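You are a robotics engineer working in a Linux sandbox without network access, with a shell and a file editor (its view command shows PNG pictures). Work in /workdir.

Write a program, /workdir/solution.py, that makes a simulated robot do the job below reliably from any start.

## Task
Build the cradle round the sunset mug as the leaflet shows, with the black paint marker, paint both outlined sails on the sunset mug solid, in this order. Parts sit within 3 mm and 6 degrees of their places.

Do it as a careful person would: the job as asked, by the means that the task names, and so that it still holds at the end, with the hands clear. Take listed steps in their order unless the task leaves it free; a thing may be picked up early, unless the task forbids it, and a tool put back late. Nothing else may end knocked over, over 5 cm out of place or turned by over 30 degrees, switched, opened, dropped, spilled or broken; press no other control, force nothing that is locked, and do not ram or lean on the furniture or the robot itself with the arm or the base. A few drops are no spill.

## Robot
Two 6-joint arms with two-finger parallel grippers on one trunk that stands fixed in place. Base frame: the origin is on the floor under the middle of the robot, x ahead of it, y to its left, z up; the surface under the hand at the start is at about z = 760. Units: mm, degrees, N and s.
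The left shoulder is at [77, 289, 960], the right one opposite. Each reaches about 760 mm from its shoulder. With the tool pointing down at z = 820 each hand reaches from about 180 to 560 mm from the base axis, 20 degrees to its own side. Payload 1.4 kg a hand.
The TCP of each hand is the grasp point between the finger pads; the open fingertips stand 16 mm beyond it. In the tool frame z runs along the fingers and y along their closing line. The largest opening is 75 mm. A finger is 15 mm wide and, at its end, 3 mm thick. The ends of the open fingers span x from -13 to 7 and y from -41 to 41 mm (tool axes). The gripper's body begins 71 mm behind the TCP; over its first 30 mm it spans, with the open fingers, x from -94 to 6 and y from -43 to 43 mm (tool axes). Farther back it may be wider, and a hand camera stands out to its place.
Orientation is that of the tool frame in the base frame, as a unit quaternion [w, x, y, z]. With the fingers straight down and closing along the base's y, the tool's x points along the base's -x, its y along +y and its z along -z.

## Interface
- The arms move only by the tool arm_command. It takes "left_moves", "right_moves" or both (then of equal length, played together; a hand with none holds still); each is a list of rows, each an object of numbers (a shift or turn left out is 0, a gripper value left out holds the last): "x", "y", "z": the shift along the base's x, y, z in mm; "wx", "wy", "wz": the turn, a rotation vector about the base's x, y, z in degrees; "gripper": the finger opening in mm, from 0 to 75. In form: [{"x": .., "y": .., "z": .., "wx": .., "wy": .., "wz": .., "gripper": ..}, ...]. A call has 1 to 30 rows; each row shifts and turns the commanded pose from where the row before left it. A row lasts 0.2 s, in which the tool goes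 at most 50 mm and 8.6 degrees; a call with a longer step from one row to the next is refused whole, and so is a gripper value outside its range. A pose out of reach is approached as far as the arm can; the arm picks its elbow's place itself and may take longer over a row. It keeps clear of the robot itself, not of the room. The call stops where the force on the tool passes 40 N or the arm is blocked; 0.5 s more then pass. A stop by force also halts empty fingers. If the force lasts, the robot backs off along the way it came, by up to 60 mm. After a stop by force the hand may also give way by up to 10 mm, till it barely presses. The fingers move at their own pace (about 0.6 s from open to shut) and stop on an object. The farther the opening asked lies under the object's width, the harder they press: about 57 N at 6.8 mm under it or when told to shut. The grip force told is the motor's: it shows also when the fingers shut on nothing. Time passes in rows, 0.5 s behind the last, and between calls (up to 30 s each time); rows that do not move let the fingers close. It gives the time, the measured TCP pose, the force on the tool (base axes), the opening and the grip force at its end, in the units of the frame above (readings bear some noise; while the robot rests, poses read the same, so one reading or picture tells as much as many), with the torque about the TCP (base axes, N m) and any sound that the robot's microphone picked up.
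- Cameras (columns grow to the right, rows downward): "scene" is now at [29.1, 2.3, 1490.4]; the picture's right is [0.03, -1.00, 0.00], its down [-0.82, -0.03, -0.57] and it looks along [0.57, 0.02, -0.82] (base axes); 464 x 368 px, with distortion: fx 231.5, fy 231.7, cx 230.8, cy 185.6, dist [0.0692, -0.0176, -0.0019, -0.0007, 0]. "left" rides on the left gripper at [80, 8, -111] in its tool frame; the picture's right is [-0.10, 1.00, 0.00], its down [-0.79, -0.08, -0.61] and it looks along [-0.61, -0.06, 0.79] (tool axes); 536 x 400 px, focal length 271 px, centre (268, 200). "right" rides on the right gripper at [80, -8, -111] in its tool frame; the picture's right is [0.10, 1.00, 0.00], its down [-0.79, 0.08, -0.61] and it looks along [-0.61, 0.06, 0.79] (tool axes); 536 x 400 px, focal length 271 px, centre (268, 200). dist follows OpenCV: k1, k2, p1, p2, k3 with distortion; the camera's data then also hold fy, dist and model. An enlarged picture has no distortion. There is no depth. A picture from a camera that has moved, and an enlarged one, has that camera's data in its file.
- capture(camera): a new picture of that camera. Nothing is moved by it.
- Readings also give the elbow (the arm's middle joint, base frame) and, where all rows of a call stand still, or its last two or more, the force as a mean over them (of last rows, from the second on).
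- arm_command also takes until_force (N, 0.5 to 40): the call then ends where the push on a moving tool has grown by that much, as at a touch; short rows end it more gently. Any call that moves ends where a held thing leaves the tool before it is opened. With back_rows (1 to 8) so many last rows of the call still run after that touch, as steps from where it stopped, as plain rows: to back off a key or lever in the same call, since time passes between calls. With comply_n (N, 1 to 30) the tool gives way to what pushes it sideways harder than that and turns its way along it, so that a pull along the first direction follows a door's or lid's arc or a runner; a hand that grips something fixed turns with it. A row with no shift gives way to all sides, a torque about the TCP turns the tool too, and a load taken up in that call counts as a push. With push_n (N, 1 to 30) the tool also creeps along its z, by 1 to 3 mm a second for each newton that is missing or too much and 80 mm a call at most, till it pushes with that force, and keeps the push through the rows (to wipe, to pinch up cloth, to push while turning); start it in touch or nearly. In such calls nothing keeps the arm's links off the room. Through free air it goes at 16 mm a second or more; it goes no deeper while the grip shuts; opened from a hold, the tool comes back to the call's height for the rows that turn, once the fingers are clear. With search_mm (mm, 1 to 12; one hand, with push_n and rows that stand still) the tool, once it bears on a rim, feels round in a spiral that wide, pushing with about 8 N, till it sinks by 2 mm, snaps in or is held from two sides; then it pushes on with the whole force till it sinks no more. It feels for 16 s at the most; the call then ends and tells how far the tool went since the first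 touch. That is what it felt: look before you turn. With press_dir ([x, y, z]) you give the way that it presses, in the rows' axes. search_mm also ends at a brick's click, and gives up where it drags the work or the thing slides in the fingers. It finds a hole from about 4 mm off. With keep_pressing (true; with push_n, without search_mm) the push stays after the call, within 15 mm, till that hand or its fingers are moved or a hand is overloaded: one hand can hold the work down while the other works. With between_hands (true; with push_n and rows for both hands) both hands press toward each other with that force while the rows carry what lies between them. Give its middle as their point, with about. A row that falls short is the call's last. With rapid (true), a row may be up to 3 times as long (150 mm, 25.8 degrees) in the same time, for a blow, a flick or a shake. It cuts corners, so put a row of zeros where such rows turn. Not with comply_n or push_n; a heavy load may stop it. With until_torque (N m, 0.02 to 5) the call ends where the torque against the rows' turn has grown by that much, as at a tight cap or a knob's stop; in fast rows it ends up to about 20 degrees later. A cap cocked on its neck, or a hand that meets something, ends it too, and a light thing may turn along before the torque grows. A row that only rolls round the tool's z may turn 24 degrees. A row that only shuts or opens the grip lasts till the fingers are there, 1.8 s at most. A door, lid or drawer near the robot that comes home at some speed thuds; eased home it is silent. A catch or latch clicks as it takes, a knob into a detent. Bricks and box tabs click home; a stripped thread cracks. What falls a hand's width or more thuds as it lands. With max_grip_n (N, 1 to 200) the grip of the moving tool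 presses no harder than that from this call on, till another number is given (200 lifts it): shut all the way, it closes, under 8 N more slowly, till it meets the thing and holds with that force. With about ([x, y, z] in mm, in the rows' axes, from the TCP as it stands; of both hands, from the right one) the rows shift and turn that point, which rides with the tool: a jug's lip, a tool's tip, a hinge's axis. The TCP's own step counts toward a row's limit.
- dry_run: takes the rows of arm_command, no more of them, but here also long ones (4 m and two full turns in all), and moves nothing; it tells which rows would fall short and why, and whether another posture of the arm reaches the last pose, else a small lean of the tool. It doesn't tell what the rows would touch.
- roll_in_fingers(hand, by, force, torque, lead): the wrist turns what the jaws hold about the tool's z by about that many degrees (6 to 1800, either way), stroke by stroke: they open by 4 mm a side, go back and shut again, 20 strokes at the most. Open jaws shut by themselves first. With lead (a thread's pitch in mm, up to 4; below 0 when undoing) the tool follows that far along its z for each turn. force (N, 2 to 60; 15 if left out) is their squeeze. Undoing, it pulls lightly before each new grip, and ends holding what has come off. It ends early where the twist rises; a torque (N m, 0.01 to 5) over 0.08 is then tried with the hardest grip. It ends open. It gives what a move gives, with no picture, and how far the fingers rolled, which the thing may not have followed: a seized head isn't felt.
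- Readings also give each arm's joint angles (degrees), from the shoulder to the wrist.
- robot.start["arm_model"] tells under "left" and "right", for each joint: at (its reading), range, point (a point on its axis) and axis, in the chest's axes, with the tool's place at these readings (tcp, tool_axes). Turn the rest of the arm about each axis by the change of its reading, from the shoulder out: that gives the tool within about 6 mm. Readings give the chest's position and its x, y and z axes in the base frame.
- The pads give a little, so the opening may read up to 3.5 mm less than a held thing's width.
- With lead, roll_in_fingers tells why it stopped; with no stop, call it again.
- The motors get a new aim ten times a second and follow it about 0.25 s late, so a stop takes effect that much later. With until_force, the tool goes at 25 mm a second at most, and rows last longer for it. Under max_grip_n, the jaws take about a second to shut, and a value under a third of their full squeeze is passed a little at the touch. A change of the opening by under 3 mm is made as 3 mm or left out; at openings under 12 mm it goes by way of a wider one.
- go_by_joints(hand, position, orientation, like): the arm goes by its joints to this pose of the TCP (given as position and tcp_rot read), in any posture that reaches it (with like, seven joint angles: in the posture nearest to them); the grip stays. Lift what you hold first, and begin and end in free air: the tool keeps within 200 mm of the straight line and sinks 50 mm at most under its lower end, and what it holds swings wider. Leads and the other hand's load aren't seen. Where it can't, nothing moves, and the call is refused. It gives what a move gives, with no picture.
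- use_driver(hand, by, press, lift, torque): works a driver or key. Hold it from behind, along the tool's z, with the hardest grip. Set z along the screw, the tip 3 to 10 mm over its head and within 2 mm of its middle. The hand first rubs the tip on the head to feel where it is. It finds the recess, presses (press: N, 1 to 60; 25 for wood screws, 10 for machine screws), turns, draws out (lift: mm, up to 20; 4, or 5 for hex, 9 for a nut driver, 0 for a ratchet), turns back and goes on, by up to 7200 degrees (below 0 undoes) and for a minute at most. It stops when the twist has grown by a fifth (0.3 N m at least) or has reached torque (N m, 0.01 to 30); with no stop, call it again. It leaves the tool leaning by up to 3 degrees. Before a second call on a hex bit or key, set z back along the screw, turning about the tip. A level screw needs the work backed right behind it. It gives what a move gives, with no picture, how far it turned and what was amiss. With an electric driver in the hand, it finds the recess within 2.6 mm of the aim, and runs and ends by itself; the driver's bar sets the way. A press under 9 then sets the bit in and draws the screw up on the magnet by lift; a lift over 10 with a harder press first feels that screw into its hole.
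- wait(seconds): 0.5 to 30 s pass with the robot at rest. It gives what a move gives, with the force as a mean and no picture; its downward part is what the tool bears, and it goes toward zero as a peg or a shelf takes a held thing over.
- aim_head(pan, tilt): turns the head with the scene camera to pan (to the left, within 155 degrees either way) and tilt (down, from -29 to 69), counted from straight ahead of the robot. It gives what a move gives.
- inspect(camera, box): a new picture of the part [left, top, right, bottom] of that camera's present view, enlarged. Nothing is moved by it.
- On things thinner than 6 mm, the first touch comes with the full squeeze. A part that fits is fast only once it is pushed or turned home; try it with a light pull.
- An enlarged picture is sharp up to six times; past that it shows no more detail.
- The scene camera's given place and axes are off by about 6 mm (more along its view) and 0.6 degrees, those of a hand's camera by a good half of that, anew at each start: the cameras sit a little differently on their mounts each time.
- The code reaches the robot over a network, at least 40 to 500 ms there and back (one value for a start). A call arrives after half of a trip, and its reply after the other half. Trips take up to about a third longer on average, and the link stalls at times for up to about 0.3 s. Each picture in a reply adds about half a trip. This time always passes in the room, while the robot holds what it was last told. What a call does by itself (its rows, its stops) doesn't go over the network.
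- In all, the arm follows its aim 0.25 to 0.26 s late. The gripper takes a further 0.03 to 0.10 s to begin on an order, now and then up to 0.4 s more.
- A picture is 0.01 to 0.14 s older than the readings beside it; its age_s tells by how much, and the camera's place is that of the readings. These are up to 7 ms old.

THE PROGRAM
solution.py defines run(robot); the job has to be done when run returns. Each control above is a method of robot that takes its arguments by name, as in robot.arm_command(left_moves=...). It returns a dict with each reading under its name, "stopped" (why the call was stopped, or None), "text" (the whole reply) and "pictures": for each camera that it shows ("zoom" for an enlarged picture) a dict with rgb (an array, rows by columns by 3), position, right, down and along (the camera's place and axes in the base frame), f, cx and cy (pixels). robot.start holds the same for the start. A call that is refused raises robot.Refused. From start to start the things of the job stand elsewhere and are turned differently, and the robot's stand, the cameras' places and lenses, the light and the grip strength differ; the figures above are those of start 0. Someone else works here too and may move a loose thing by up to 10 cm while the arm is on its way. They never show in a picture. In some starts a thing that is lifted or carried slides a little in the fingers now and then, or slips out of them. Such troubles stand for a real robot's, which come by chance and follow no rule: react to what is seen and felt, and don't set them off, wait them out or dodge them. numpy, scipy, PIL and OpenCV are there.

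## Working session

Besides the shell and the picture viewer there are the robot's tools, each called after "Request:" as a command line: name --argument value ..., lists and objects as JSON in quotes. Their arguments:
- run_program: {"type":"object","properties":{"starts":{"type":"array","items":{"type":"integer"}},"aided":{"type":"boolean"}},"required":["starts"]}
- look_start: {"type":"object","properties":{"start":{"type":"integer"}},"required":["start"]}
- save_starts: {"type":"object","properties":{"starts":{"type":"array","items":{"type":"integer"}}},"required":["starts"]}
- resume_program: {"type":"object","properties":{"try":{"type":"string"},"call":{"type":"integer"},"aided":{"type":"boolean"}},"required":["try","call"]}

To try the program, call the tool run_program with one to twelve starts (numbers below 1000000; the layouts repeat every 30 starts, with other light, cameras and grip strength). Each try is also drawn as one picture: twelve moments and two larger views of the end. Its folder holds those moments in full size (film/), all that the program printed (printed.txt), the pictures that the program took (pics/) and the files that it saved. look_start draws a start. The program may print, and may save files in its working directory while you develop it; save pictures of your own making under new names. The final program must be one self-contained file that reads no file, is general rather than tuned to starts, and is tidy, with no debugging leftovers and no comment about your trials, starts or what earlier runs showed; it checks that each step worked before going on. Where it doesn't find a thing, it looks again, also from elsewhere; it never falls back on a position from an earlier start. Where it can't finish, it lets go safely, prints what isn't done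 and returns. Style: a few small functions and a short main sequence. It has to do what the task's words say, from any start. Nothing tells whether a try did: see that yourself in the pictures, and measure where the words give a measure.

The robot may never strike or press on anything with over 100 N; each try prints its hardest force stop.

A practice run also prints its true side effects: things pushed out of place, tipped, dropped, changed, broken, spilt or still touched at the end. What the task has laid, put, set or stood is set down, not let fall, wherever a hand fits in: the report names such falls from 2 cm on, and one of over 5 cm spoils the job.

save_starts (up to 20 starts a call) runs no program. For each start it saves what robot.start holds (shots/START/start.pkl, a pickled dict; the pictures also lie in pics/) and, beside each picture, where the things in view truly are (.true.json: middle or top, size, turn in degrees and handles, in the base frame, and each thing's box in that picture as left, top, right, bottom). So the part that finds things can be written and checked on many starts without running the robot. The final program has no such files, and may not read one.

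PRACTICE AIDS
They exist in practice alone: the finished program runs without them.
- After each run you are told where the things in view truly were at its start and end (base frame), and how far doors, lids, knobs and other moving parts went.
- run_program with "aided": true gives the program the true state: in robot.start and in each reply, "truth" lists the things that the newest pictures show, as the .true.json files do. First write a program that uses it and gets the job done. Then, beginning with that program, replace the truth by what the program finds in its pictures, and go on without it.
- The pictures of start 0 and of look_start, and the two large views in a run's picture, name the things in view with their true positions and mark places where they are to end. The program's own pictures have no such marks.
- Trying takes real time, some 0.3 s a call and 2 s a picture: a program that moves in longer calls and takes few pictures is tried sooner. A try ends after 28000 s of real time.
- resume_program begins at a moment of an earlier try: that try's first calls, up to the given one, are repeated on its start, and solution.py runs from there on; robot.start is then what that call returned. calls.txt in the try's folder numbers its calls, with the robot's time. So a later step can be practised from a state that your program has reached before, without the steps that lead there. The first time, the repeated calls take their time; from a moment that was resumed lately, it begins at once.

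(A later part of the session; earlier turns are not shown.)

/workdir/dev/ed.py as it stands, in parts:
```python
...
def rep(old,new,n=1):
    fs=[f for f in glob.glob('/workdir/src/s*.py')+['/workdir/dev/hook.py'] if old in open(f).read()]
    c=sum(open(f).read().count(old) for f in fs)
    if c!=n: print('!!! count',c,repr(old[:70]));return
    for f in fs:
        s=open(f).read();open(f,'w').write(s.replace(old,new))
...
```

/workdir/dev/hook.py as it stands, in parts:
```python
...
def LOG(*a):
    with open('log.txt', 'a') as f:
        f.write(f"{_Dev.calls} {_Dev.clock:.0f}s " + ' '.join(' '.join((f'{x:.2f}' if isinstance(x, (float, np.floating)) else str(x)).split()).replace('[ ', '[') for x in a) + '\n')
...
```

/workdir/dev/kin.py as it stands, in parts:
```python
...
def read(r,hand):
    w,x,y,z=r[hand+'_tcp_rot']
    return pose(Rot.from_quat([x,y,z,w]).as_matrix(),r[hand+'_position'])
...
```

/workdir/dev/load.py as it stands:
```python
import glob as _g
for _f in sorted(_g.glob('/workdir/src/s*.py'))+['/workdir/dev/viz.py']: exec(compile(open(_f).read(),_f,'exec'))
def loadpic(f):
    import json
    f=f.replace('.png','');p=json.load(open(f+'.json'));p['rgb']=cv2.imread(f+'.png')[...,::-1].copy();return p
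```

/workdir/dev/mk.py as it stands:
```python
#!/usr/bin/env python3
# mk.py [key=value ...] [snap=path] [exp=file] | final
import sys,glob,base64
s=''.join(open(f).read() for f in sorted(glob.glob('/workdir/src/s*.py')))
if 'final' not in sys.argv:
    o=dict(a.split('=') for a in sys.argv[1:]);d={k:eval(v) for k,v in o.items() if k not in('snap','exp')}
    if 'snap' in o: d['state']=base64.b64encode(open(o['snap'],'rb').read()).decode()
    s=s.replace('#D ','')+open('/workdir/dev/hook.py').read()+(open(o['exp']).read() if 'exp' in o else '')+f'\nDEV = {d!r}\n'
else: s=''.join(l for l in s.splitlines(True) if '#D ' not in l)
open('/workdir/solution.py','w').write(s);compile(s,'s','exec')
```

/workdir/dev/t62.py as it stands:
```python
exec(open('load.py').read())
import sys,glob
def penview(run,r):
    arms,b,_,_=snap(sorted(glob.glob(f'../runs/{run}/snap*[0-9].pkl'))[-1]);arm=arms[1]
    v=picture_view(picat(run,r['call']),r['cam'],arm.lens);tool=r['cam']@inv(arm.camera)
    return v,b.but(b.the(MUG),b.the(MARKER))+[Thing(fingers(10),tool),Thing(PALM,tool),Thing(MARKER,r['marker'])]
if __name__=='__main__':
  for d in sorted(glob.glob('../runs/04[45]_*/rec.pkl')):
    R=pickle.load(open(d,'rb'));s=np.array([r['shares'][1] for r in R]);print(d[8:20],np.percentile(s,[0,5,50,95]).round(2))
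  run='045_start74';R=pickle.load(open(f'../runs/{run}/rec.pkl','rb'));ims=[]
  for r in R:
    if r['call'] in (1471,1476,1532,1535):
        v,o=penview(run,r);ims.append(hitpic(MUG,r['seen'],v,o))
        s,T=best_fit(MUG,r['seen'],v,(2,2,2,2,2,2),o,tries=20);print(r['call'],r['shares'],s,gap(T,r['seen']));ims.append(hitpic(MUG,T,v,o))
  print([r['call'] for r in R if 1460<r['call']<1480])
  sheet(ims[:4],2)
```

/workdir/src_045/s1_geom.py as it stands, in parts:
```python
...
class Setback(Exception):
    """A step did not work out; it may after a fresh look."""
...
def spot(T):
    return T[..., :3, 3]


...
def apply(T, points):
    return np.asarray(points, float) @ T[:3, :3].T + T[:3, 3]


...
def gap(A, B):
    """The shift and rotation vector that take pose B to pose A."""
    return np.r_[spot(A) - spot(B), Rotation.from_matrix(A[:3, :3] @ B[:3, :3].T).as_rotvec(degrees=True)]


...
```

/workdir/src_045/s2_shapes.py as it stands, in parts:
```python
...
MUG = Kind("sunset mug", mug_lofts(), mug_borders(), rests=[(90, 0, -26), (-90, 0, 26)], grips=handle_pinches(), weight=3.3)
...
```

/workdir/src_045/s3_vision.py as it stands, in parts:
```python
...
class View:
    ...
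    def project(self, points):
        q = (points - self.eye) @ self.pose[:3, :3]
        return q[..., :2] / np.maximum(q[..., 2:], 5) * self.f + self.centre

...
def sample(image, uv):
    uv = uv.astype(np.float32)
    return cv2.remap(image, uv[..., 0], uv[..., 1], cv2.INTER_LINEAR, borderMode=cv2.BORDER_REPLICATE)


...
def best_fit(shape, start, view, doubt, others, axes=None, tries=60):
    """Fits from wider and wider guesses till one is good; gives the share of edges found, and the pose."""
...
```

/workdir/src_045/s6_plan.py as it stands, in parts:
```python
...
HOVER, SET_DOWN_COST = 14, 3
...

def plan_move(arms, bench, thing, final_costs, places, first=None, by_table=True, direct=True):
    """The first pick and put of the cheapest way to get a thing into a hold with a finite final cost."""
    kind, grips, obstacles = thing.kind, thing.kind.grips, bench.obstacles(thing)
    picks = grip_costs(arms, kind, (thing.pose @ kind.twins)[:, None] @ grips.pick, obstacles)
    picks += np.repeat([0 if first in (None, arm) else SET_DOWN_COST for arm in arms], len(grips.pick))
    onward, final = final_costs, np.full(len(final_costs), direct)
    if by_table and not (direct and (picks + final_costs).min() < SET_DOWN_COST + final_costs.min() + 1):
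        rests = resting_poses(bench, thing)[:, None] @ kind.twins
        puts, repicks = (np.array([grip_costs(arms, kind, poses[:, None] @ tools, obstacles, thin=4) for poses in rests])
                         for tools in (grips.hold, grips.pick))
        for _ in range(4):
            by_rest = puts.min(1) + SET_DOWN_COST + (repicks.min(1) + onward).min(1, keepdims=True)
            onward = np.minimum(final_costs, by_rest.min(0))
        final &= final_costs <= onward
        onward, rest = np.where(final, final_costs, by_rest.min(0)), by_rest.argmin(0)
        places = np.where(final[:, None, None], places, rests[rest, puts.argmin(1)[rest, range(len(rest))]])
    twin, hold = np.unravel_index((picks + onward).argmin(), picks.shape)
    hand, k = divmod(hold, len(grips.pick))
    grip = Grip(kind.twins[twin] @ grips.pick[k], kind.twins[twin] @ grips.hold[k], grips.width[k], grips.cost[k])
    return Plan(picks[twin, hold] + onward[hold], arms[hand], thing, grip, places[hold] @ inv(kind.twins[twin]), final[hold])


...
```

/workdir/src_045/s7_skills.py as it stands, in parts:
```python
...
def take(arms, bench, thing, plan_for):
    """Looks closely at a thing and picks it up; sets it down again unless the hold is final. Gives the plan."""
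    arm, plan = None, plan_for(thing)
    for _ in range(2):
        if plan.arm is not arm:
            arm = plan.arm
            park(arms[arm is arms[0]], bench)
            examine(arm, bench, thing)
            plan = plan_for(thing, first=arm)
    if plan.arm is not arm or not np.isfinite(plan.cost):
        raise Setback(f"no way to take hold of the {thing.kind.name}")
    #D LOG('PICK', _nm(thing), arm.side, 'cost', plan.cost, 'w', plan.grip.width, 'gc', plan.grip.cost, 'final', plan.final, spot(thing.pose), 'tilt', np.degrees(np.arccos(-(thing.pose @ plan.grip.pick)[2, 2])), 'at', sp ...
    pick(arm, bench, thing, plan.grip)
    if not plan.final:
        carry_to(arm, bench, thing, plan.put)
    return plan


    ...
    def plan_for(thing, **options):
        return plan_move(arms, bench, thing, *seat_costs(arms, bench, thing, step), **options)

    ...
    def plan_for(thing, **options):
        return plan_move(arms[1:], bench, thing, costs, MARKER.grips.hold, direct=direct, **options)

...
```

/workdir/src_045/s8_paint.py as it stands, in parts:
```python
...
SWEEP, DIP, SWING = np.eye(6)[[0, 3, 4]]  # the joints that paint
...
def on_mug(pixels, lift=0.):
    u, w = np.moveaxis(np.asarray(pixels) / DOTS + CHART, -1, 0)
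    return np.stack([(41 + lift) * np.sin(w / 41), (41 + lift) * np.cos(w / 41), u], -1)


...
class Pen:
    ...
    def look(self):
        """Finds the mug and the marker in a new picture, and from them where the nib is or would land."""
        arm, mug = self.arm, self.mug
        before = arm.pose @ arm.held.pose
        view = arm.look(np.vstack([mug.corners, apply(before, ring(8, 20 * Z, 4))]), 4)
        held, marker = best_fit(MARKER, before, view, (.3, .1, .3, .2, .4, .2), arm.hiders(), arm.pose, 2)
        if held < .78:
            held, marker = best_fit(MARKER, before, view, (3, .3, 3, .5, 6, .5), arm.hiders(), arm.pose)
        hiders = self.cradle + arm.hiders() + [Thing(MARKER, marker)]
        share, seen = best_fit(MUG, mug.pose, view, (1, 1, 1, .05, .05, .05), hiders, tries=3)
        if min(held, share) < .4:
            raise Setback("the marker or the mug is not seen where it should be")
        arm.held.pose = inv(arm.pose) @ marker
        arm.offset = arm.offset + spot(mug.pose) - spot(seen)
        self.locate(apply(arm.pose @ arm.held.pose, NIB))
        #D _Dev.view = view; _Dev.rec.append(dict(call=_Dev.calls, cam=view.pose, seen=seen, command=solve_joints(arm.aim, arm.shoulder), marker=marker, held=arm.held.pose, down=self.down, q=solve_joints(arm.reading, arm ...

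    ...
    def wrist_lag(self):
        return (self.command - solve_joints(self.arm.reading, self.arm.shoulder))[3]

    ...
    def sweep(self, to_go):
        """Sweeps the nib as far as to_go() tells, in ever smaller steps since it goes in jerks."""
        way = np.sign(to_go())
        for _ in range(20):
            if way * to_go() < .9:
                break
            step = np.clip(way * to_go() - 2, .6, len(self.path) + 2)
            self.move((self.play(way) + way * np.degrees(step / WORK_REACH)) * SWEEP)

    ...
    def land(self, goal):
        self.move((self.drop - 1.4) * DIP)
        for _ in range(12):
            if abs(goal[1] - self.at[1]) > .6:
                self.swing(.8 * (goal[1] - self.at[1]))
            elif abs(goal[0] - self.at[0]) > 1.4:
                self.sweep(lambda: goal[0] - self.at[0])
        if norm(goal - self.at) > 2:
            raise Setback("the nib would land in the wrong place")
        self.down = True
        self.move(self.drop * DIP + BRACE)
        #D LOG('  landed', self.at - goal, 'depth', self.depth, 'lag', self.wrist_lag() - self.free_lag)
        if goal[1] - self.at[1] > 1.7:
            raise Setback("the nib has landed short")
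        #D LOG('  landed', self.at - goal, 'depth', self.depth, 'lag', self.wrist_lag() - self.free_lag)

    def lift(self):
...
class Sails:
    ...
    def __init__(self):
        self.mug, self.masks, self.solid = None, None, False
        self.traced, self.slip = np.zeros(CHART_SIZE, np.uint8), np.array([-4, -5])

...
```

View /workdir/pics/m.png

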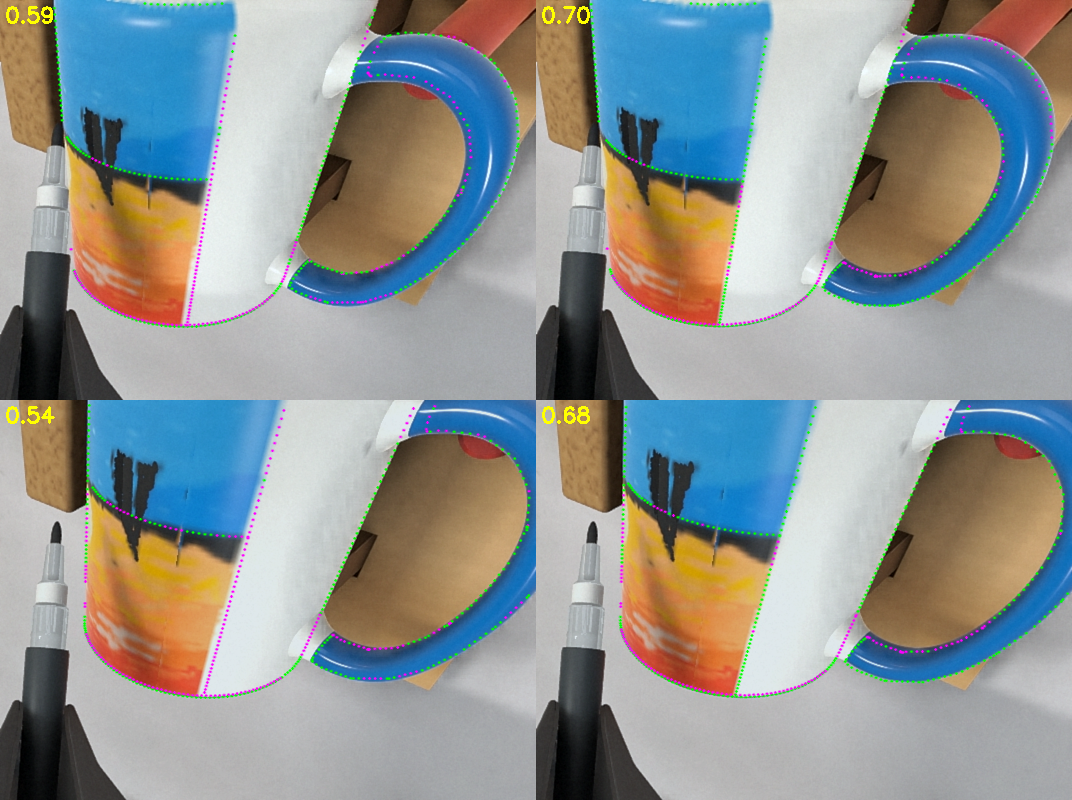

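```bash
cd /workdir/dev; cat > t63.py <<'E'
__name__='x';exec(open('t62.py').read())
from multiprocessing import Pool
px=np.dstack(np.meshgrid(np.arange(20,380,1.5),np.arange(215,380,1.5)))
def chart(v,T):
    im=np.log(sample(v.image,v.project(apply(T,on_mug(px))))+.05);return cv2.GaussianBlur(im,(0,0),2)-cv2.GaussianBlur(im,(0,0),10)
def reg(a,b):
    s=cv2.matchTemplate(b,a[16:-16,16:-16],cv2.TM_CCOEFF_NORMED);s=cv2.resize(s,None,fx=5,fy=5,interpolation=cv2.INTER_CUBIC);return ((np.array(cv2.minMaxLoc(s)[3])-2)/5-16)*.15
for run in sys.argv[1:]:
    R=pickle.load(open(f'../runs/{run}/rec.pkl','rb'));ref=None;out=[]
    R=[r for k,r in enumerate(R) if k%(14 if r['down'] else 3)==0 or r['call'] in(1471,1474)]
    for r in R:
        v,o=penview(run,r);Ts=[r['seen']]+[best_fit(MUG,r['seen'],v,(1,1,1,*d),o,tries=3)[1] for d in ((.05,1,.05),(.5,1,.5))]
        C=[chart(v,T) for T in Ts];ref=ref or C
        out.append(np.r_[r['down'],np.ravel([reg(a,b) for a,b in zip(ref,C)]),gap(Ts[2],Ts[0])[3:]])
    out=np.array(out)
    for d in (0,1):
        o=out[out[:,0]==d,1:];print(run,d,len(o),'mean',o.mean(0),'sd',o.std(0),'max',abs(o-np.median(out[:,1:],0)).max(0)[:6])
E
(python t63.py 045_start74 045_start62 045_start66 > /tmp/a.txt &  python t63.py 045_start71 045_start111 045_start116 > /tmp/b.txt; wait); cat /tmp/a.txt /tmp/b.txt | sed -E 's/ +/ /g'
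```

```text
045_start74 0 28 mean [-0.17 -0.27 -0.09 -0.04 -0.08 -0.04 0.1 0.34 -0.21] sd [0.12 0.38 0.08 0.05 0.05 0.05 0.08 0.65 0.1 ] max [0.4 1.16 0.15 0.12 0.12 0.12]
045_start74 1 32 mean [-0.18 -0.21 -0.07 -0.04 -0.07 -0.06 0.13 0.25 -0.14] sd [0.15 0.23 0.07 0.07 0.06 0.07 0.09 0.42 0.13] max [0.55 0.91 0.15 0.12 0.15 0.12]
045_start62 0 24 mean [-0.15 -0.11 -0.09 -0.02 -0.07 -0.02 0.11 0.13 -0.03] sd [0.1 0.23 0.06 0.05 0.05 0.05 0.1 0.45 0.12] max [0.33 0.89 0.15 0.09 0.15 0.09]
045_start62 1 26 mean [-0.09 -0.13 -0.02 -0.01 -0.01 -0.02 0.07 0.25 0.13] sd [0.14 0.16 0.07 0.07 0.07 0.07 0.07 0.37 0.1 ] max [0.42 0.59 0.15 0.24 0.15 0.24]
045_start66 0 20 mean [-0.13 -0.09 -0.11 -0.07 -0.1 -0.07 0.1 -0.03 -0.06] sd [0.07 0.05 0.07 0.03 0.07 0.03 0.14 0.06 0.12] max [0.15 0.09 0.18 0.12 0.15 0.09]
045_start66 1 24 mean [-0.09 -0.13 -0.05 -0.08 -0.08 -0.07 0.02 0.11 -0.01] sd [0.06 0.07 0.05 0.02 0.08 0.03 0.07 0.12 0.08] max [0.15 0.15 0.12 0.06 0.15 0.12]
045_start71 0 28 mean [-0.07 -0.05 -0.09 -0.06 -0.04 -0.06 0.1 -0.1 -0.09] sd [0.1 0.1 0.08 0.04 0.06 0.06 0.14 0.17 0.13] max [0.3 0.42 0.18 0.09 0.15 0.12]
045_start71 1 21 mean [ 0.03 -0.08 -0.01 -0.08 -0.02 -0.09 0.03 -0.04 0.08] sd [0.06 0.08 0.06 0.03 0.06 0.04 0.08 0.15 0.08] max [0.15 0.18 0.12 0.09 0.12 0.09]
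045_start111 0 21 mean [ 0.06 0.16 0. -0.01 -0.02 -0.02 0.02 -0.45 0.01] sd [0.06 0.08 0.06 0.06 0.07 0.06 0.07 0.16 0.06] max [0.12 0.24 0.15 0.15 0.2 0.15]
045_start111 1 19 mean [ 0.07 0.08 -0.01 -0.07 -0.03 -0.07 -0.03 -0.38 0.15] sd [0.09 0.09 0.1 0.05 0.1 0.04 0.08 0.09 0.13] max [0.15 0.18 0.24 0.12 0.2 0.09]
045_start116 0 30 mean [ 0.01 -0.01 -0.05 -0.05 -0.06 -0.04 0.1 -0.08 -0.05] sd [0.06 0.06 0.06 0.04 0.06 0.05 0.11 0.08 0.11] max [0.12 0.15 0.15 0.12 0.24 0.12]
045_start116 1 19 mean [-0.04 -0.06 -0.07 -0.07 -0.07 -0.06 0.14 0. 0.03] sd [0.07 0.09 0.05 0.04 0.05 0.04 0.05 0.12 0.14] max [0.18 0.18 0.15 0.12 0.12 0.09]
```

```bash
cd /workdir/runs; for d in 04[45]*; do echo "$d $(grep -o 'slip.*' $d/log.txt | cut -c6- | tr '\n' ' ') $(grep -o 'outline.*' $d/log.txt)"; done; cd ../dev; awk '$1>=480 && $1<=525' ../runs/045_start111/log.txt | cut -c1-170;  awk '$1>=18 && $1<=45' ../runs/045_start74/log.txt | cut -c1-170; ./v 3 .7 45/111:488,490,492 45/74:22,24
```

```text
044_start60 [-7 -5] [-12 -5] [-12 -4] [-12 -4] [-12 -5]  outline [2 -1]
044_start64 [-13 -7] [-15 -7] [-13 -5] [-13 -4]  outline [2 -3]
044_start65 [-10 -8] [-10 -6] [-9 -5] [-10 -5] [-8 -4]  outline [3 -3]
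044_start67 [-7 -9] [-13 -5] [-11 -3] [-12 -4]  outline [1 -2]
044_start70 [-9 -9] [-13 -6] [-10 -5] [-10 -6] [-11 -5] [-11 -6] [-11 -5]  outline [1 -3]
044_start80 [-9 -9] [-13 -8] [-9 -5] [-10 -7] [-11 -5] [-10 -4]  outline [2 -2]
044_start81  
044_start86  
045_start111 [-9 -10] [-11 -8] [-9 -6] [-9 -7] [-9 -6]  outline [3 0]
045_start116 [-8 -8] [-11 -5] [-10 -5] [-12 -4] [-12 -5] [-10 -4] [-11 -5]  outline [1 -2]
045_start62 [-11 -8] [-14 -5] [-15 -14] [-12 -4] [-12 -4]  outline [1 -1]
045_start66 [-7 -9] [-10 -6] [-9 -4] [-10 -5] [-9 -4] [-9 -4]  outline [3 -3]
045_start68 [-12 -7] [-13 -6] [-12 -4] [-11 -4] [-11 -5]  outline [1 -2]
045_start71 [-13 -7] [-15 -7] [-13 -5] [-13 -6] [-12 -5] [-14 -9]  outline [1 0]
045_start72  
045_start74 [-11 -9] [-13 -5] [-13 -4] [-12 -4] [-10 -17] [-15 -7] [-12 -4]  outline [1 -2]
480 1006s survey lost: [] base [400.2 -305.4 88.2]
487 1006s survey lost: [] base [400.2 -305.4 88.2]
489 1016s examined marker [-0.1 0.2 0.3 1. -0.4 -0.4] off [-1.6 -6.3 5.7] zero [0.2 0.3 -0.4 -0.7 1.4 1.3]
489 1016s PICK marker right cost 2.80 w 12 gc 0.71 final True [332.1 -495.9 766.6] tilt 23.89 at [-10. 0. 3.] q [-17. 38. 115. 34. -25. -77.] put [-10. 0. 3.4]
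492 1021s SETBACK the black paint marker is not seen where it should be
492 1021s refit marker 0.00 222 [0.9 -0.5 -0. 0. 0. -0.1]
500 1029s survey lost: [] base [400.2 -305.4 88.2]
502 1038s examined marker [-0.3 0.7 1. -0.7 0.4 0.1] off [-8.1 -3.4 8.3] zero [0.2 0.3 -0.4 -0.7 1.4 1.3]
502 1038s PICK marker right cost 4.88 w 12 gc 0.71 final False [321.5 -438.5 767.2] tilt 9.16 at [-11. 0. 10.] q [-41. 30. 121. 33. 7. 68.] put [330. -520. 766.2]
506 1050s refit marker 0.84 203 [-0.8 -0.4 0.5 -0.9 0.6 -0.4]
507 1055s miss [0.6 0.3 4.5] over 0.00 F [-0.6, -0.3, 5.8]
508 1060s miss [0.7 -0.1 4.3] over 0.00 F [-2.2, -0.6, 6.6]
509 1065s miss [0.2 0. 4.4] over 0.00 F [-0.5, 0.2, 9.6]
512 1069s grasped 11.60 [-1. 0.4 4.1 0.1 0. -0.1]
514 1072s refit marker 0.89 135 [0.5 1.7 3.4 0.8 -0.3 0.1]
516 1074s refit marker 0.84 135 [0.1 -0. -0.4 -0.5 0.3 -0.1]
20 67s examined marker [-0.1 0.1 0.1 0.1 0.4 0.2] off [1.7 -6.4 2.2] zero [-0.1 0.1 0.2 2.1 -0.4 -0.7]
20 67s PICK marker right cost 6.07 w 12 gc 0.71 final False [473.3 -129.8 766.4] tilt 24.85 at [-10. 0. 3.] q [21. 41. 97. 18. 15. -32.] put [330. -520. 766.2]
23 77s refit marker 0.93 247 [1.4 -0.8 -0.9 0.6 -0.5 -0.3]
24 82s miss [-4.1 -0.3 2.7] over 1.44 F [-4.4, -2.1, 2.2]
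25 87s miss [-0.4 -2.9 17.2] over 1.44 F [-10.6, -5.5, 12.0]
25 87s opening 27.90 of 12 error 8.27
28 92s SETBACK the fingers missed the black paint marker
36 98s survey lost: [] base [569.3 -214.7 -0.2]
38 108s examined marker [-0.1 0.1 0.3 0.1 0.4 -0.1] off [2. -6.6 2.7] zero [-0.1 0.1 0.2 2.1 -0.4 -0.7]
38 108s PICK marker right cost 7.53 w 12 gc 0.71 final False [473.2 -129.7 766.6] tilt 45.43 at [-8. 0. 0.] q [16. 36. 119. -14. 28. -30.] put [330. -520. 766.2]
41 118s refit marker 0.89 256 [1. -1.4 0.4 -0.6 0.6 -0.2]
42 123s miss [-2.3 0.5 0.7] over 2.30 F [-5.4, -3.3, 2.8]
43 128s miss [-0.6 -0.3 0.5] over 2.30 F [-4.4, -3.1, 3.1]
```

```bash
cd /workdir/runs; grep -H SOUND 0[34]*/log.txt | cut -c1-150 | head -20; grep -H SETBACK 04[0-5]*/log.txt | grep -v -e 045_start72 -e 044_start86 -e 044_start81 | sed -E 's/\/log.txt//; s/_start/\//; s/SETBACK //' | cut -c1-90; cat ../dev/ed.py
```

```text
040/31:23 76s the black paint marker is not seen where it should be
040/31:554 1287s no clear way for the left hand
040/39:409 930s the left arm stopped in row 8 (left hand): the held thing left the tool; t
040/39:1058 1739s the wrist cannot swing the nib that far
040/46:735 1690s the black paint marker is not seen where it should be
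040/46:755 1741s the fingers missed the black paint marker
043/34:252 532s the vee block does not sit right
043/34:756 1572s the left arm stopped in row 13 (left hand): the force on the tool passed 
043/34:868 1797s the cork pad does not sit right
043/34:879 1818s the cork pad is not where it was
043/34:889 1838s the cork pad is not where it was
043/34:899 1858s the cork pad is not where it was
043/34:918 1902s the fingers missed the cork pad
043/34:931 1922s the ware board is not seen where it should be
043/34:945 1949s the ware board is not seen where it should be
043/34:959 1975s the ware board is not seen where it should be
043/34:973 2002s the ware board is not seen where it should be
043/53:579 1271s the right arm stopped in row 11 (right hand): the held thing left the too
043/56:263 563s the vee block is not where it was
043/56:274 588s the vee block is not where it was
043/56:285 611s the vee block is not where it was
043/56:297 642s the vee block is not where it was
043/56:309 671s the vee block is not where it was
043/56:321 701s the vee block is not where it was
043/56:332 727s the vee block is not where it was
043/56:343 750s the vee block is not where it was
043/56:354 773s the vee block is not where it was
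043/56:365 796s the vee block is not where it was
043/56:377 825s the vee block is not where it was
043/59:582 1242s the hand rest is not seen where it should be
044/60:448 904s the cork pad does not sit right
044/60:462 924s the cork pad does not sit right
044/60:544 1065s the nib has left the sail
044/64:576 1239s the cork pad is not seen where it should be
044/70:528 1140s the hand rest is not seen where it should be
044/70:529 1140s the hand rest is not seen where it should be
044/80:145 307s the fingers missed the vee block
045/111:492 1021s the black paint marker is not seen where it should be
045/74:28 92s the fingers missed the black paint marker
import glob
def rep(old,new,n=1):
    fs=[f for f in glob.glob('/workdir/src/s*.py')+['/workdir/dev/hook.py'] if old in open(f).read()]
    c=sum(open(f).read().count(old) for f in fs)
    if c!=n: print('!!! count',c,repr(old[:70]));return
    for f in fs:
        s=open(f).read();open(f,'w').write(s.replace(old,new))
def func(name,new):
    "replace a top-level def/class or a method (name 'Class.m') by new text"
    import ast
    for f in glob.glob('/workdir/src/s*.py'):
        s=open(f).read();body=ast.parse(s).body;n=None
        for part in name.split('.'):
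            n=next((x for x in body if getattr(x,'name',0)==part),None)
            if not n: break
            body=n.body
        if n:
            L=s.split('\n');L[n.lineno-1:n.end_lineno+(0 if new else 2-name.count('.'))]=new.strip('\n').split('\n') if new else [];open(f,'w').write('\n'.join(L));return
    print('!!! no',name)
```

```bash
cd /workdir/dev; cat > e.py <<'E'
from ed import *
rep("""    for _ in range(2):
        if plan.arm is not arm:""","""    for change_cost in (SET_DOWN_COST, np.inf):
        if plan.arm is not arm:""")
rep("plan = plan_for(thing, first=arm)\n    if plan.arm is not arm or not np.isfinite(plan.cost):","plan = plan_for(thing, first=arm, change_cost=change_cost)\n    if not np.isfinite(plan.cost):")
rep("first=None, by_table=True","first=None, change_cost=0, by_table=True")
rep("[0 if first in (None, arm) else SET_DOWN_COST for arm in arms]","[0 if arm is first else change_cost for arm in arms]")
rep("(1, 1, 1, .05, .05, .05), hiders","(1, 1, 1, .05, 1, .05), hiders")
rep("""        arm.held.pose = inv(arm.pose) @ marker
        arm.offset = arm.offset + spot(mug.pose) - spot(seen)
""","""        arm.held.pose, riding = inv(arm.pose) @ [marker, seen]
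        arm.zero = arm.zero + gap(mug.pose, seen)[4] * DIP  # the wrist has play that its reading does not show
        arm.offset = arm.offset + spot(mug.pose - arm.pose @ riding)
""")
rep("""        for _ in range(20):
            if way * to_go() < .9:
                break
            step = np.clip(way * to_go() - 2, .6, len(self.path) + 2)""","""        for longest in range(3, 40, 2):
            if way * to_go() < .9:
                break
            step = np.clip(way * to_go() - 2, .6, longest if self.down else 2)""")
rep("np.array([-4, -5])","np.array([-9, -5])")
rep("""            raise Setback("the nib has landed short")
        #D LOG('  landed', self.at - goal, 'depth', self.depth, 'lag', self.wrist_lag() - self.free_lag)
""","""            raise Setback("the nib has landed short")
""")
E
PYTHONPATH=. python e.py; python mk.py setbacks=12 until=4200; awk '$1>=405 && $1<=425' ../runs/040_start39/log.txt | cut -c1-220;  awk '$1>=570 && $1<=600' ../runs/043_start53/log.txt | cut -c1-220
```

```text
405 923s miss [0.8 1. -0.4] over 0.00 F [-0.6, -1.6, 2.4]
406 924s grasped 49.30 [0.1 1.1 -1. -0.1 -0.2 0.1]
408 927s refit rest 0.98 500 [0.2 0.2 0.1 -0.2 0.2 -0.1]
409 930s STOPPED stopped in row 8 (left hand): the held thing left the tool; the commanded pose is now the measured one
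409 930s SETBACK the left arm stopped in row 8 (left hand): the held thing left the tool; the commanded pose is now the measured one
420 940s survey lost: [] base [386.2 -286. 92.4]
422 954s examined rest [1.4 0.9 -2.7 1.1 0.5 -0.7] off [-14.9 -1.9 7. ] zero [-0.1 0.2 0.3 -1.8 0.9 -0.5]
422 954s PICK rest left cost 6.31 w 50 gc 0.03 final False [372.4 191.2 793.3] tilt 1.21 at [0. 0. 26.] q [-14. 33. 100. 48. 0. -35.] put [290. 0. 793.]
425 966s refit rest 0.98 556 [-2. -1.3 0.8 -0. 0.2 -0.8]
571 1242s survey lost: [] base [401.1 -302.4 87.9]
573 1252s examined rest [-0. -0. 0. 0.6 0.4 0.2] off [-11.5 -13.4 0.8] zero [0.7 0.2 -0.7 -1.1 -1.4 0.8]
573 1252s PICK rest right cost 5.11 w 50 gc 1.18 final True [290.5 0.2 793. ] tilt 0.68 at [0. 0. 34.] q [55. 42. 84. 56. 2. -34.] put [463.7 -316.7 806. ]
576 1262s refit rest 0.99 567 [-1.4 -1.5 0.8 0.1 -0. -0.4]
577 1266s miss [0.2 1.2 1.6] over 0.00 F [-0.2, 0.1, 1.7]
578 1267s grasped 49.80 [0.1 1.1 1.1 0.3 0.1 -0.1]
579 1271s STOPPED stopped in row 11 (right hand): the held thing left the tool; the commanded pose is now the measured one
579 1271s SETBACK the right arm stopped in row 11 (right hand): the held thing left the tool; the commanded pose is now the measured one
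591 1284s survey lost: [] base [401.1 -302.4 87.9]
593 1293s examined rest [-0. 0.1 0. 0.6 0.3 0.3] off [-11.7 -13.2 0.5] zero [0.7 0.2 -0.7 -1.1 -1.4 0.8]
593 1293s PICK rest right cost 5.12 w 50 gc 1.18 final True [305.3 -1. 793. ] tilt 0.67 at [0. 0. 34.] q [53. 43. 81. 57. 2. -35.] put [463.6 -316.7 806. ]
596 1303s refit rest 0.99 562 [-1.5 -1.4 0.6 0.1 -0.1 -0.3]
597 1308s miss [1. 2.1 1.4] over 0.00 F [1.1, 0.6, 1.6]
598 1312s miss [-0.7 0. 0.3] over 0.00 F [0.9, -0.4, 2.1]
599 1314s grasped 49.40 [-0.8 -0.1 -0.3 0.4 0. -0. ]
```

Request:
run_program --starts '[72,75,77,78,82,84,85,87,88,93,103,109]'

```text
start 72: the program ran to its end; ended at 2473 s after 1447 calls; force stops 0; side effects: none; picture: runs/046_start72/film.png
truly, at the start (base frame, mm): vee block middle [469.0, 188.0, 792.0], turned -90.0 degrees; vee block middle [521.0, 188.0, 792.0], turned -90.0 degrees; stop peg middle [495.0, 110.0, 802.0], turned -90.0 degrees; stop peg middle [495.0, 66.0, 802.0], turned -90.0 degrees; stop peg middle [495.0, 22.0, 802.0], turned -90.0 degrees; hand rest middle [539.0, 57.0, 803.0], turned 18.0 degrees; cork pad middle [426.0, 369.0, 771.0], turned -145.0 degrees; sunset mug middle [640.0, -65.0, 792.0], turned -83.0 degrees; black paint marker middle [435.0, -152.0, 766.0], turned 165.0 degrees; small ware board middle [495.0, 170.0, 770.0], turned -90.0 degrees; hair dryer middle [603.0, 505.0, 789.0], turned -152.0 degrees; hair dryer switch middle [648.0, 496.0, 805.0], slid to -0.0 (shut 0.0, open 16.0)
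truly, at the end (base frame, mm): vee block middle [396.0, -257.0, 795.0], turned 176.0 degrees; vee block middle [392.0, -316.0, 795.0], turned -4.0 degrees; stop peg middle [389.0, -344.0, 805.0], turned -141.0 degrees; stop peg middle [396.0, -231.0, 805.0], turned 34.0 degrees; stop peg middle [334.0, -314.0, 805.0], turned -125.0 degrees; hand rest middle [462.0, -304.0, 806.0], turned 176.0 degrees; cork pad middle [461.0, -304.0, 842.0], turned -4.0 degrees; sunset mug middle [372.0, -286.0, 844.0], turned -4.0 degrees; black paint marker middle [338.0, -515.0, 766.0], turned -30.0 degrees; test tile middle [530.0, -590.0, 763.0], turned -82.0 degrees; cradle base middle [400.0, -288.0, 771.0], turned -4.0 degrees; sponge middle [510.0, -750.0, 776.0]; cap of the black marker middle [576.0, -439.0, 766.0], turned -43.0 degrees; hair dryer middle [603.0, 505.0, 789.0], turned -152.0 degrees
truly, parts that move: hair dryer switch slides from 0 (shut) to 16 (open) mm: -0 at the start, -0 to -0 on the way, -0 at the end; wheel head turns from 0 (shut) to 360 (open) degrees: -0 at the start, -0 to -0 on the way, -0 at the end; nib of the black marker slides from 0 (shut) to 3 (open) mm: -0 at the start, -0 to 0.4 on the way, -0 at the end
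The cradle is built and both sails are painted solid.
clock 2469.7 calls 1447

start 75: the simulator could not run this start; take another

start 77: the simulator could not run this start; take another

start 78: the program ran to its end; ended at 2873 s after 1574 calls; force stops 0; side effects: none; picture: runs/046_start78/film.png
truly, at the start (base frame, mm): vee block middle [469.0, 138.0, 792.0], turned -90.0 degrees; vee block middle [521.0, 138.0, 792.0], turned -90.0 degrees; stop peg middle [495.0, 60.0, 802.0], turned -90.0 degrees; stop peg middle [495.0, 16.0, 802.0], turned -90.0 degrees; stop peg middle [495.0, -28.0, 802.0], turned -90.0 degrees; hand rest middle [425.0, 194.0, 793.0], turned -18.0 degrees; cork pad middle [544.0, 236.0, 781.0], turned -30.0 degrees; sunset mug middle [640.0, -115.0, 792.0], turned -83.0 degrees; black paint marker middle [503.0, -224.0, 766.0], turned 157.0 degrees; small ware board middle [495.0, 120.0, 770.0], turned -90.0 degrees; hair dryer middle [603.0, 455.0, 789.0], turned -152.0 degrees; cradle base middle [625.0, -305.0, 771.0], turned -90.0 degrees; hair dryer switch middle [648.0, 446.0, 805.0], slid to -0.0 (shut 0.0, open 16.0)
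truly, at the end (base frame, mm): vee block middle [392.0, -326.0, 795.0], turned 178.0 degrees; vee block middle [395.0, -266.0, 795.0], turned 178.0 degrees; stop peg middle [390.0, -353.0, 805.0], turned -170.0 degrees; stop peg middle [395.0, -240.0, 805.0], turned 10.0 degrees; stop peg middle [335.0, -326.0, 805.0], turned -108.0 degrees; hand rest middle [462.0, -312.0, 806.0], turned 178.0 degrees; cork pad middle [462.0, -312.0, 842.0], turned -2.0 degrees; sunset mug middle [372.0, -298.0, 844.0], turned -2.0 degrees; black paint marker middle [331.0, -510.0, 766.0], turned -30.0 degrees; cradle base middle [400.0, -297.0, 771.0], turned -2.0 degrees; test tile middle [530.0, -640.0, 763.0], turned -82.0 degrees; sponge middle [510.0, -800.0, 776.0]
truly, parts that move: hair dryer switch slides from 0 (shut) to 16 (open) mm: -0 at the start, -0 to -0 on the way, -0 at the end; wheel head turns from 0 (shut) to 360 (open) degrees: -0 at the start, -0 to -0 on the way, -0 at the end; nib of the black marker slides from 0 (shut) to 3 (open) mm: -0 at the start, -0 to 0.5 on the way, -0 at the end
Trying again: the hand rest is not seen where it should be
The cradle is built and both sails are painted solid.
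clock 2868.3 calls 1574

start 82: the program ran to its end; ended at 2466 s after 1629 calls; force stops 0; side effects: none; picture: runs/046_start82/film.png
truly, at the start (base frame, mm): vee block middle [419.0, 136.0, 792.0], turned -90.0 degrees; vee block middle [471.0, 136.0, 792.0], turned -90.0 degrees; stop peg middle [444.0, 58.0, 802.0], turned -90.0 degrees; stop peg middle [444.0, 14.0, 802.0], turned -90.0 degrees; stop peg middle [444.0, -30.0, 802.0], turned -90.0 degrees; hand rest middle [402.0, 6.0, 803.0], turned 12.0 degrees; cork pad middle [407.0, 322.0, 772.0], turned -15.0 degrees; sunset mug middle [590.0, -115.0, 792.0], turned -83.0 degrees; black paint marker middle [394.0, -155.0, 766.0], turned 160.0 degrees; small ware board middle [445.0, 118.0, 770.0], turned -90.0 degrees; wheel head middle [615.0, 200.0, 816.0], turned to -0.0 degrees (shut 0.0, open 360.0); cradle base middle [575.0, -305.0, 771.0], turned -90.0 degrees; banding wheel middle [615.0, 200.0, 780.0], turned -90.0 degrees; cap of the black marker middle [505.0, -454.0, 766.0], turned -49.0 degrees
truly, at the end (base frame, mm): vee block middle [384.0, -274.0, 795.0], turned 179.0 degrees; vee block middle [383.0, -333.0, 795.0], turned -1.0 degrees; stop peg middle [384.0, -247.0, 805.0], turned 57.0 degrees; stop peg middle [326.0, -334.0, 805.0], turned -107.0 degrees; hand rest middle [453.0, -317.0, 806.0], turned -1.0 degrees; cork pad middle [452.0, -316.0, 842.0], turned -1.0 degrees; sunset mug middle [363.0, -304.0, 844.0], turned -1.0 degrees; black paint marker middle [345.0, -516.0, 766.0], turned 151.0 degrees; test tile middle [480.0, -640.0, 763.0], turned -82.0 degrees; cradle base middle [390.0, -304.0, 771.0], turned -1.0 degrees; cap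 of the black marker middle [505.0, -454.0, 766.0], turned -49.0 degrees; sponge middle [460.0, -800.0, 776.0]; hair dryer middle [553.0, 455.0, 789.0], turned -152.0 degrees
truly, parts that move: wheel head turns from 0 (shut) to 360 (open) degrees: -0 at the start, -0 to -0 on the way, -0 at the end; nib of the black marker slides from 0 (shut) to 3 (open) mm: -0 at the start, -0 to 0.1 on the way, -0 at the end; hair dryer switch slides from 0 (shut) to 16 (open) mm: -0 at the start, -0 to -0 on the way, -0 at the end
The cradle is built and both sails are painted solid.
clock 2462.8 calls 1629

start 84: the simulator could not run this start; take another

start 85: the simulator could not run this start; take another

start 87: the program did not end by itself; ended at 154 s after 68 calls; force stops 0; side effects: none; picture: runs/046_start87/film.png
truly, at the start (base frame, mm): vee block middle [412.0, 147.0, 792.0], turned -95.0 degrees; vee block middle [464.0, 143.0, 792.0], turned -95.0 degrees; stop peg middle [431.0, 67.0, 802.0], turned -95.0 degrees; stop peg middle [428.0, 23.0, 802.0], turned -95.0 degrees; stop peg middle [424.0, -20.0, 802.0], turned -95.0 degrees; hand rest middle [493.0, 238.0, 803.0], turned -167.0 degrees; cork pad middle [400.0, 327.0, 772.0], turned 22.0 degrees; sunset mug middle [590.0, -115.0, 792.0], turned -83.0 degrees; black paint marker middle [457.0, -146.0, 766.0], turned 160.0 degrees; hair dryer middle [553.0, 455.0, 789.0], turned -152.0 degrees; small ware board middle [436.0, 127.0, 770.0], turned -95.0 degrees; hair dryer switch middle [598.0, 446.0, 805.0], slid to -0.0 (shut 0.0, open 16.0); cradle base middle [575.0, -305.0, 771.0], turned -90.0 degrees
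truly, at the end (base frame, mm): vee block middle [412.0, 147.0, 792.0], turned -95.0 degrees; vee block middle [464.0, 143.0, 792.0], turned -95.0 degrees; stop peg middle [431.0, 67.0, 802.0], turned -95.0 degrees; stop peg middle [428.0, 23.0, 802.0], turned -95.0 degrees; stop peg middle [424.0, -20.0, 802.0], turned -95.0 degrees; hand rest middle [493.0, 238.0, 803.0], turned -167.0 degrees; cork pad middle [400.0, 327.0, 772.0], turned 22.0 degrees; sunset mug middle [590.0, -115.0, 792.0], turned -83.0 degrees; black paint marker middle [338.0, -478.0, 766.0], turned -30.0 degrees; test tile middle [480.0, -640.0, 763.0], turned -82.0 degrees; hair dryer middle [553.0, 455.0, 789.0], turned -152.0 degrees; sponge middle [460.0, -800.0, 776.0]; cap of the black marker middle [568.0, -445.0, 766.0], turned -48.0 degrees; hair dryer switch middle [598.0, 446.0, 805.0], slid to -0.0 (shut 0.0, open 16.0)
truly, parts that move: hair dryer switch slides from 0 (shut) to 16 (open) mm: -0 at the start, -0 to -0 on the way, -0 at the end; wheel head turns from 0 (shut) to 360 (open) degrees: -0 at the start, -0 to -0 on the way, -0 at the end; nib of the black marker slides from 0 (shut) to 3 (open) mm: -0 at the start, -0 to -0 on the way, -0 at the end

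start 88: the program ran to its end; ended at 2230 s after 1415 calls; force stops 0; side effects: none; picture: runs/046_start88/film.png
truly, at the start (base frame, mm): vee block middle [414.0, 137.0, 792.0], turned -88.0 degrees; vee block middle [466.0, 139.0, 792.0], turned -88.0 degrees; stop peg middle [442.0, 60.0, 802.0], turned -88.0 degrees; stop peg middle [444.0, 16.0, 802.0], turned -88.0 degrees; stop peg middle [445.0, -28.0, 802.0], turned -88.0 degrees; hand rest middle [389.0, 350.0, 793.0], turned -171.0 degrees; cork pad middle [500.0, 285.0, 772.0], turned 9.0 degrees; sunset mug middle [590.0, -115.0, 792.0], turned -83.0 degrees; black paint marker middle [447.0, -181.0, 766.0], turned 145.0 degrees; hair dryer middle [553.0, 455.0, 789.0], turned -152.0 degrees; small ware board middle [440.0, 120.0, 770.0], turned -88.0 degrees; cradle base middle [575.0, -305.0, 771.0], turned -90.0 degrees; hair dryer switch middle [598.0, 446.0, 805.0], slid to -0.0 (shut 0.0, open 16.0); cap of the black marker middle [479.0, -499.0, 766.0], turned -63.0 degrees
truly, at the end (base frame, mm): vee block middle [375.0, -267.0, 795.0], turned 180.0 degrees; vee block middle [375.0, -327.0, 795.0], turned 0.0 degrees; stop peg middle [374.0, -354.0, 805.0], turned 33.0 degrees; stop peg middle [374.0, -241.0, 805.0], turned 61.0 degrees; stop peg middle [318.0, -328.0, 805.0], turned -7.0 degrees; hand rest middle [445.0, -309.0, 806.0], turned 180.0 degrees; cork pad middle [445.0, -308.0, 842.0], turned 180.0 degrees; sunset mug middle [354.0, -298.0, 844.0], turned 0.0 degrees; black paint marker middle [318.0, -502.0, 766.0], turned -30.0 degrees; cap of the black marker middle [479.0, -499.0, 766.0], turned -63.0 degrees; test tile middle [480.0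, -640.0, 763.0], turned -82.0 degrees; cradle base middle [382.0, -297.0, 771.0], turned 0.0 degrees; sponge middle [460.0, -800.0, 776.0]; hair dryer middle [553.0, 455.0, 789.0], turned -152.0 degrees
truly, parts that move: hair dryer switch slides from 0 (shut) to 16 (open) mm: -0 at the start, -0 to -0 on the way, -0 at the end; wheel head turns from 0 (shut) to 360 (open) degrees: -0 at the start, -0 to -0 on the way, -0 at the end; nib of the black marker slides from 0 (shut) to 3 (open) mm: -0 at the start, -0 to -0 on the way, -0 at the end
The cradle is built and both sails are painted solid.
clock 2226.6 calls 1415

start 93: the program ran to its end; ended at 3265 s after 2191 calls; force stops 0; side effects: none; picture: runs/046_start93/film.png
truly, at the start (base frame, mm): vee block middle [419.0, 188.0, 792.0], turned -90.0 degrees; vee block middle [471.0, 188.0, 792.0], turned -90.0 degrees; stop peg middle [445.0, 110.0, 802.0], turned -90.0 degrees; stop peg middle [445.0, 66.0, 802.0], turned -90.0 degrees; stop peg middle [445.0, 22.0, 802.0], turned -90.0 degrees; hand rest middle [518.0, 319.0, 796.0], turned 158.0 degrees; cork pad middle [385.0, 376.0, 771.0], turned 96.0 degrees; sunset mug middle [590.0, -65.0, 792.0], turned -83.0 degrees; black paint marker middle [420.0, -164.0, 766.0], turned 157.0 degrees; small ware board middle [445.0, 170.0, 770.0], turned -90.0 degrees; wheel head middle [615.0, 250.0, 816.0], turned to 0.2 degrees (shut 0.0, open 360.0); banding wheel middle [615.0, 250.0, 780.0], turned -90.0 degrees; cradle base middle [575.0, -255.0, 771.0], turned -90.0 degrees
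truly, at the end (base frame, mm): vee block middle [387.0, -248.0, 795.0], turned 178.0 degrees; vee block middle [385.0, -308.0, 795.0], turned -2.0 degrees; stop peg middle [383.0, -335.0, 805.0], turned -55.0 degrees; stop peg middle [387.0, -222.0, 805.0], turned 171.0 degrees; stop peg middle [327.0, -307.0, 805.0], turned -136.0 degrees; hand rest middle [455.0, -293.0, 806.0], turned -3.0 degrees; cork pad middle [455.0, -292.0, 842.0], turned -2.0 degrees; sunset mug middle [364.0, -280.0, 844.0], turned -2.0 degrees; black paint marker middle [330.0, -509.0, 766.0], turned -30.0 degrees; test tile middle [480.0, -590.0, 763.0], turned -82.0 degrees; sponge middle [460.0, -750.0, 776.0]; cap of the black marker middle [515.0, -469.0, 766.0], turned -52.0 degrees; cradle base middle [392.0, -278.0, 771.0], turned -2.0 degrees; hair dryer middle [553.0, 505.0, 789.0], turned -152.0 degrees
truly, parts that move: wheel head turns from 0 (shut) to 360 (open) degrees: 0.2 at the start, 0.2 to 0.2 on the way, 0.2 at the end; hair dryer switch slides from 0 (shut) to 16 (open) mm: -0 at the start, -0 to -0 on the way, -0 at the end; nib of the black marker slides from 0 (shut) to 3 (open) mm: -0 at the start, -0 to 0.3 on the way, -0 at the end
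The cradle is built and both sails are painted solid.
clock 3261.9 calls 2191

start 103: the simulator could not run this start; take another

start 109: the program ran to its end; ended at 2114 s after 1277 calls; force stops 0; side effects: none; picture: runs/046_start109/film.png
truly, at the start (base frame, mm): vee block middle [415.0, 131.0, 792.0], turned -94.0 degrees; vee block middle [466.0, 128.0, 792.0], turned -94.0 degrees; stop peg middle [436.0, 52.0, 802.0], turned -94.0 degrees; stop peg middle [433.0, 8.0, 802.0], turned -94.0 degrees; stop peg middle [430.0, -36.0, 802.0], turned -94.0 degrees; hand rest middle [424.0, 227.0, 803.0], turned 82.0 degrees; cork pad middle [381.0, 279.0, 776.0], turned 96.0 degrees; sunset mug middle [590.0, -115.0, 792.0], turned -83.0 degrees; black paint marker middle [445.0, -153.0, 766.0], turned 155.0 degrees; small ware board middle [439.0, 111.0, 770.0], turned -94.0 degrees; wheel head middle [615.0, 200.0, 816.0], turned to -0.0 degrees (shut 0.0, open 360.0); cradle base middle [575.0, -305.0, 771.0], turned -90.0 degrees; banding wheel middle [615.0, 200.0, 780.0], turned -90.0 degrees; cap of the black marker middle [532.0, -460.0, 766.0], turned -53.0 degrees
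truly, at the end (base frame, mm): vee block middle [403.0, -262.0, 795.0], turned 178.0 degrees; vee block middle [401.0, -322.0, 795.0], turned -2.0 degrees; stop peg middle [399.0, -350.0, 805.0], turned -124.0 degrees; stop peg middle [404.0, -236.0, 805.0], turned 51.0 degrees; stop peg middle [344.0, -321.0, 805.0], turned -73.0 degrees; hand rest middle [471.0, -308.0, 806.0], turned -2.0 degrees; cork pad middle [470.0, -308.0, 842.0], turned 178.0 degrees; sunset mug middle [381.0, -291.0, 844.0], turned -2.0 degrees; black paint marker middle [338.0, -510.0, 766.0], turned 149.0 degrees; test tile middle [480.0, -640.0, 763.0], turned -82.0 degrees; cradle base middle [409.0, -293.0, 771.0], turned -2.0 degrees; cap of the black marker middle [532.0, -460.0, 766.0], turned -53.0 degrees; hair dryer middle [553.0, 455.0, 789.0], turned -152.0 degrees; sponge middle [460.0, -800.0, 776.0]
truly, parts that move: wheel head turns from 0 (shut) to 360 (open) degrees: -0 at the start, -0 to -0 on the way, -0 at the end; hair dryer switch slides from 0 (shut) to 16 (open) mm: -0 at the start, -0 to -0 on the way, -0 at the end; nib of the black marker slides from 0 (shut) to 3 (open) mm: -0 at the start, -0 to -0 on the way, -0 at the end
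The cradle is built and both sails are painted solid.
clock 2109.8 calls 1277
```

```bash
cd /workdir/dev; uptime; free -m; ls ../runs | grep 046; ls ../runs/046_start87 | tail -30 | tr '\n' ' '; cat ../runs/046_start87/printed.txt; tail -5 ../runs/046_start87/log.txt; tail -3 ../runs/046_start87/calls.txt; dmesg 2>/dev/null | tail -20
```

```text
 08:16:34 up 11:57,  0 users,  load average: 0.01, 0.10, 0.43
               total        used        free      shared  buff/cache   available
Mem:            3984         396        3548          13         308        3587
Swap:              0           0           0
046_start103
046_start109
046_start72
046_start75
046_start77
046_start78
046_start82
046_start84
046_start85
046_start87
046_start88
046_start93
calls.txt film film.png log.txt pics printed.txt snap0003.pkl snap0013e.pkl snap0018e.pkl snap0021e.pkl snap0040.pkl snap0049e.pkl snap0061.pkl solution.py v0010_map.jpg v0013_exbase.jpg v0018_exbase.jpg v0021_exmarker.jpg v0024_marker.jpg v0030_marker.jpg v0034_marker.jpg v0047_map.jpg v0049_exbase.jpg v0052_base.jpg 53 132s miss [-0.5 1.6 2.5] over 0.00 F [1.0, -0.7, 2.0]
54 137s miss [-0.1 0.5 -0.5] over 0.00 F [1.1, -0.4, 2.5]
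55 138s grasped 9.10 [0.2 0.1 -0.5 -0.3 -0.1 0. ]
56 142s drag [-33. -4.4 0. ] [0. 0. 0.] [37.8 4.5 2.2 0.6 -7. -0.8] 9.40
57 144s drag [-13.3 -0.5 0. ] [-4. -0.5 0. ] [18.1 -0.1 0.6 0.2 -3.3 -2.2] 9.40
66 153.3 s inspect
67 153.5 s inspect
68 153.6 s inspect
```

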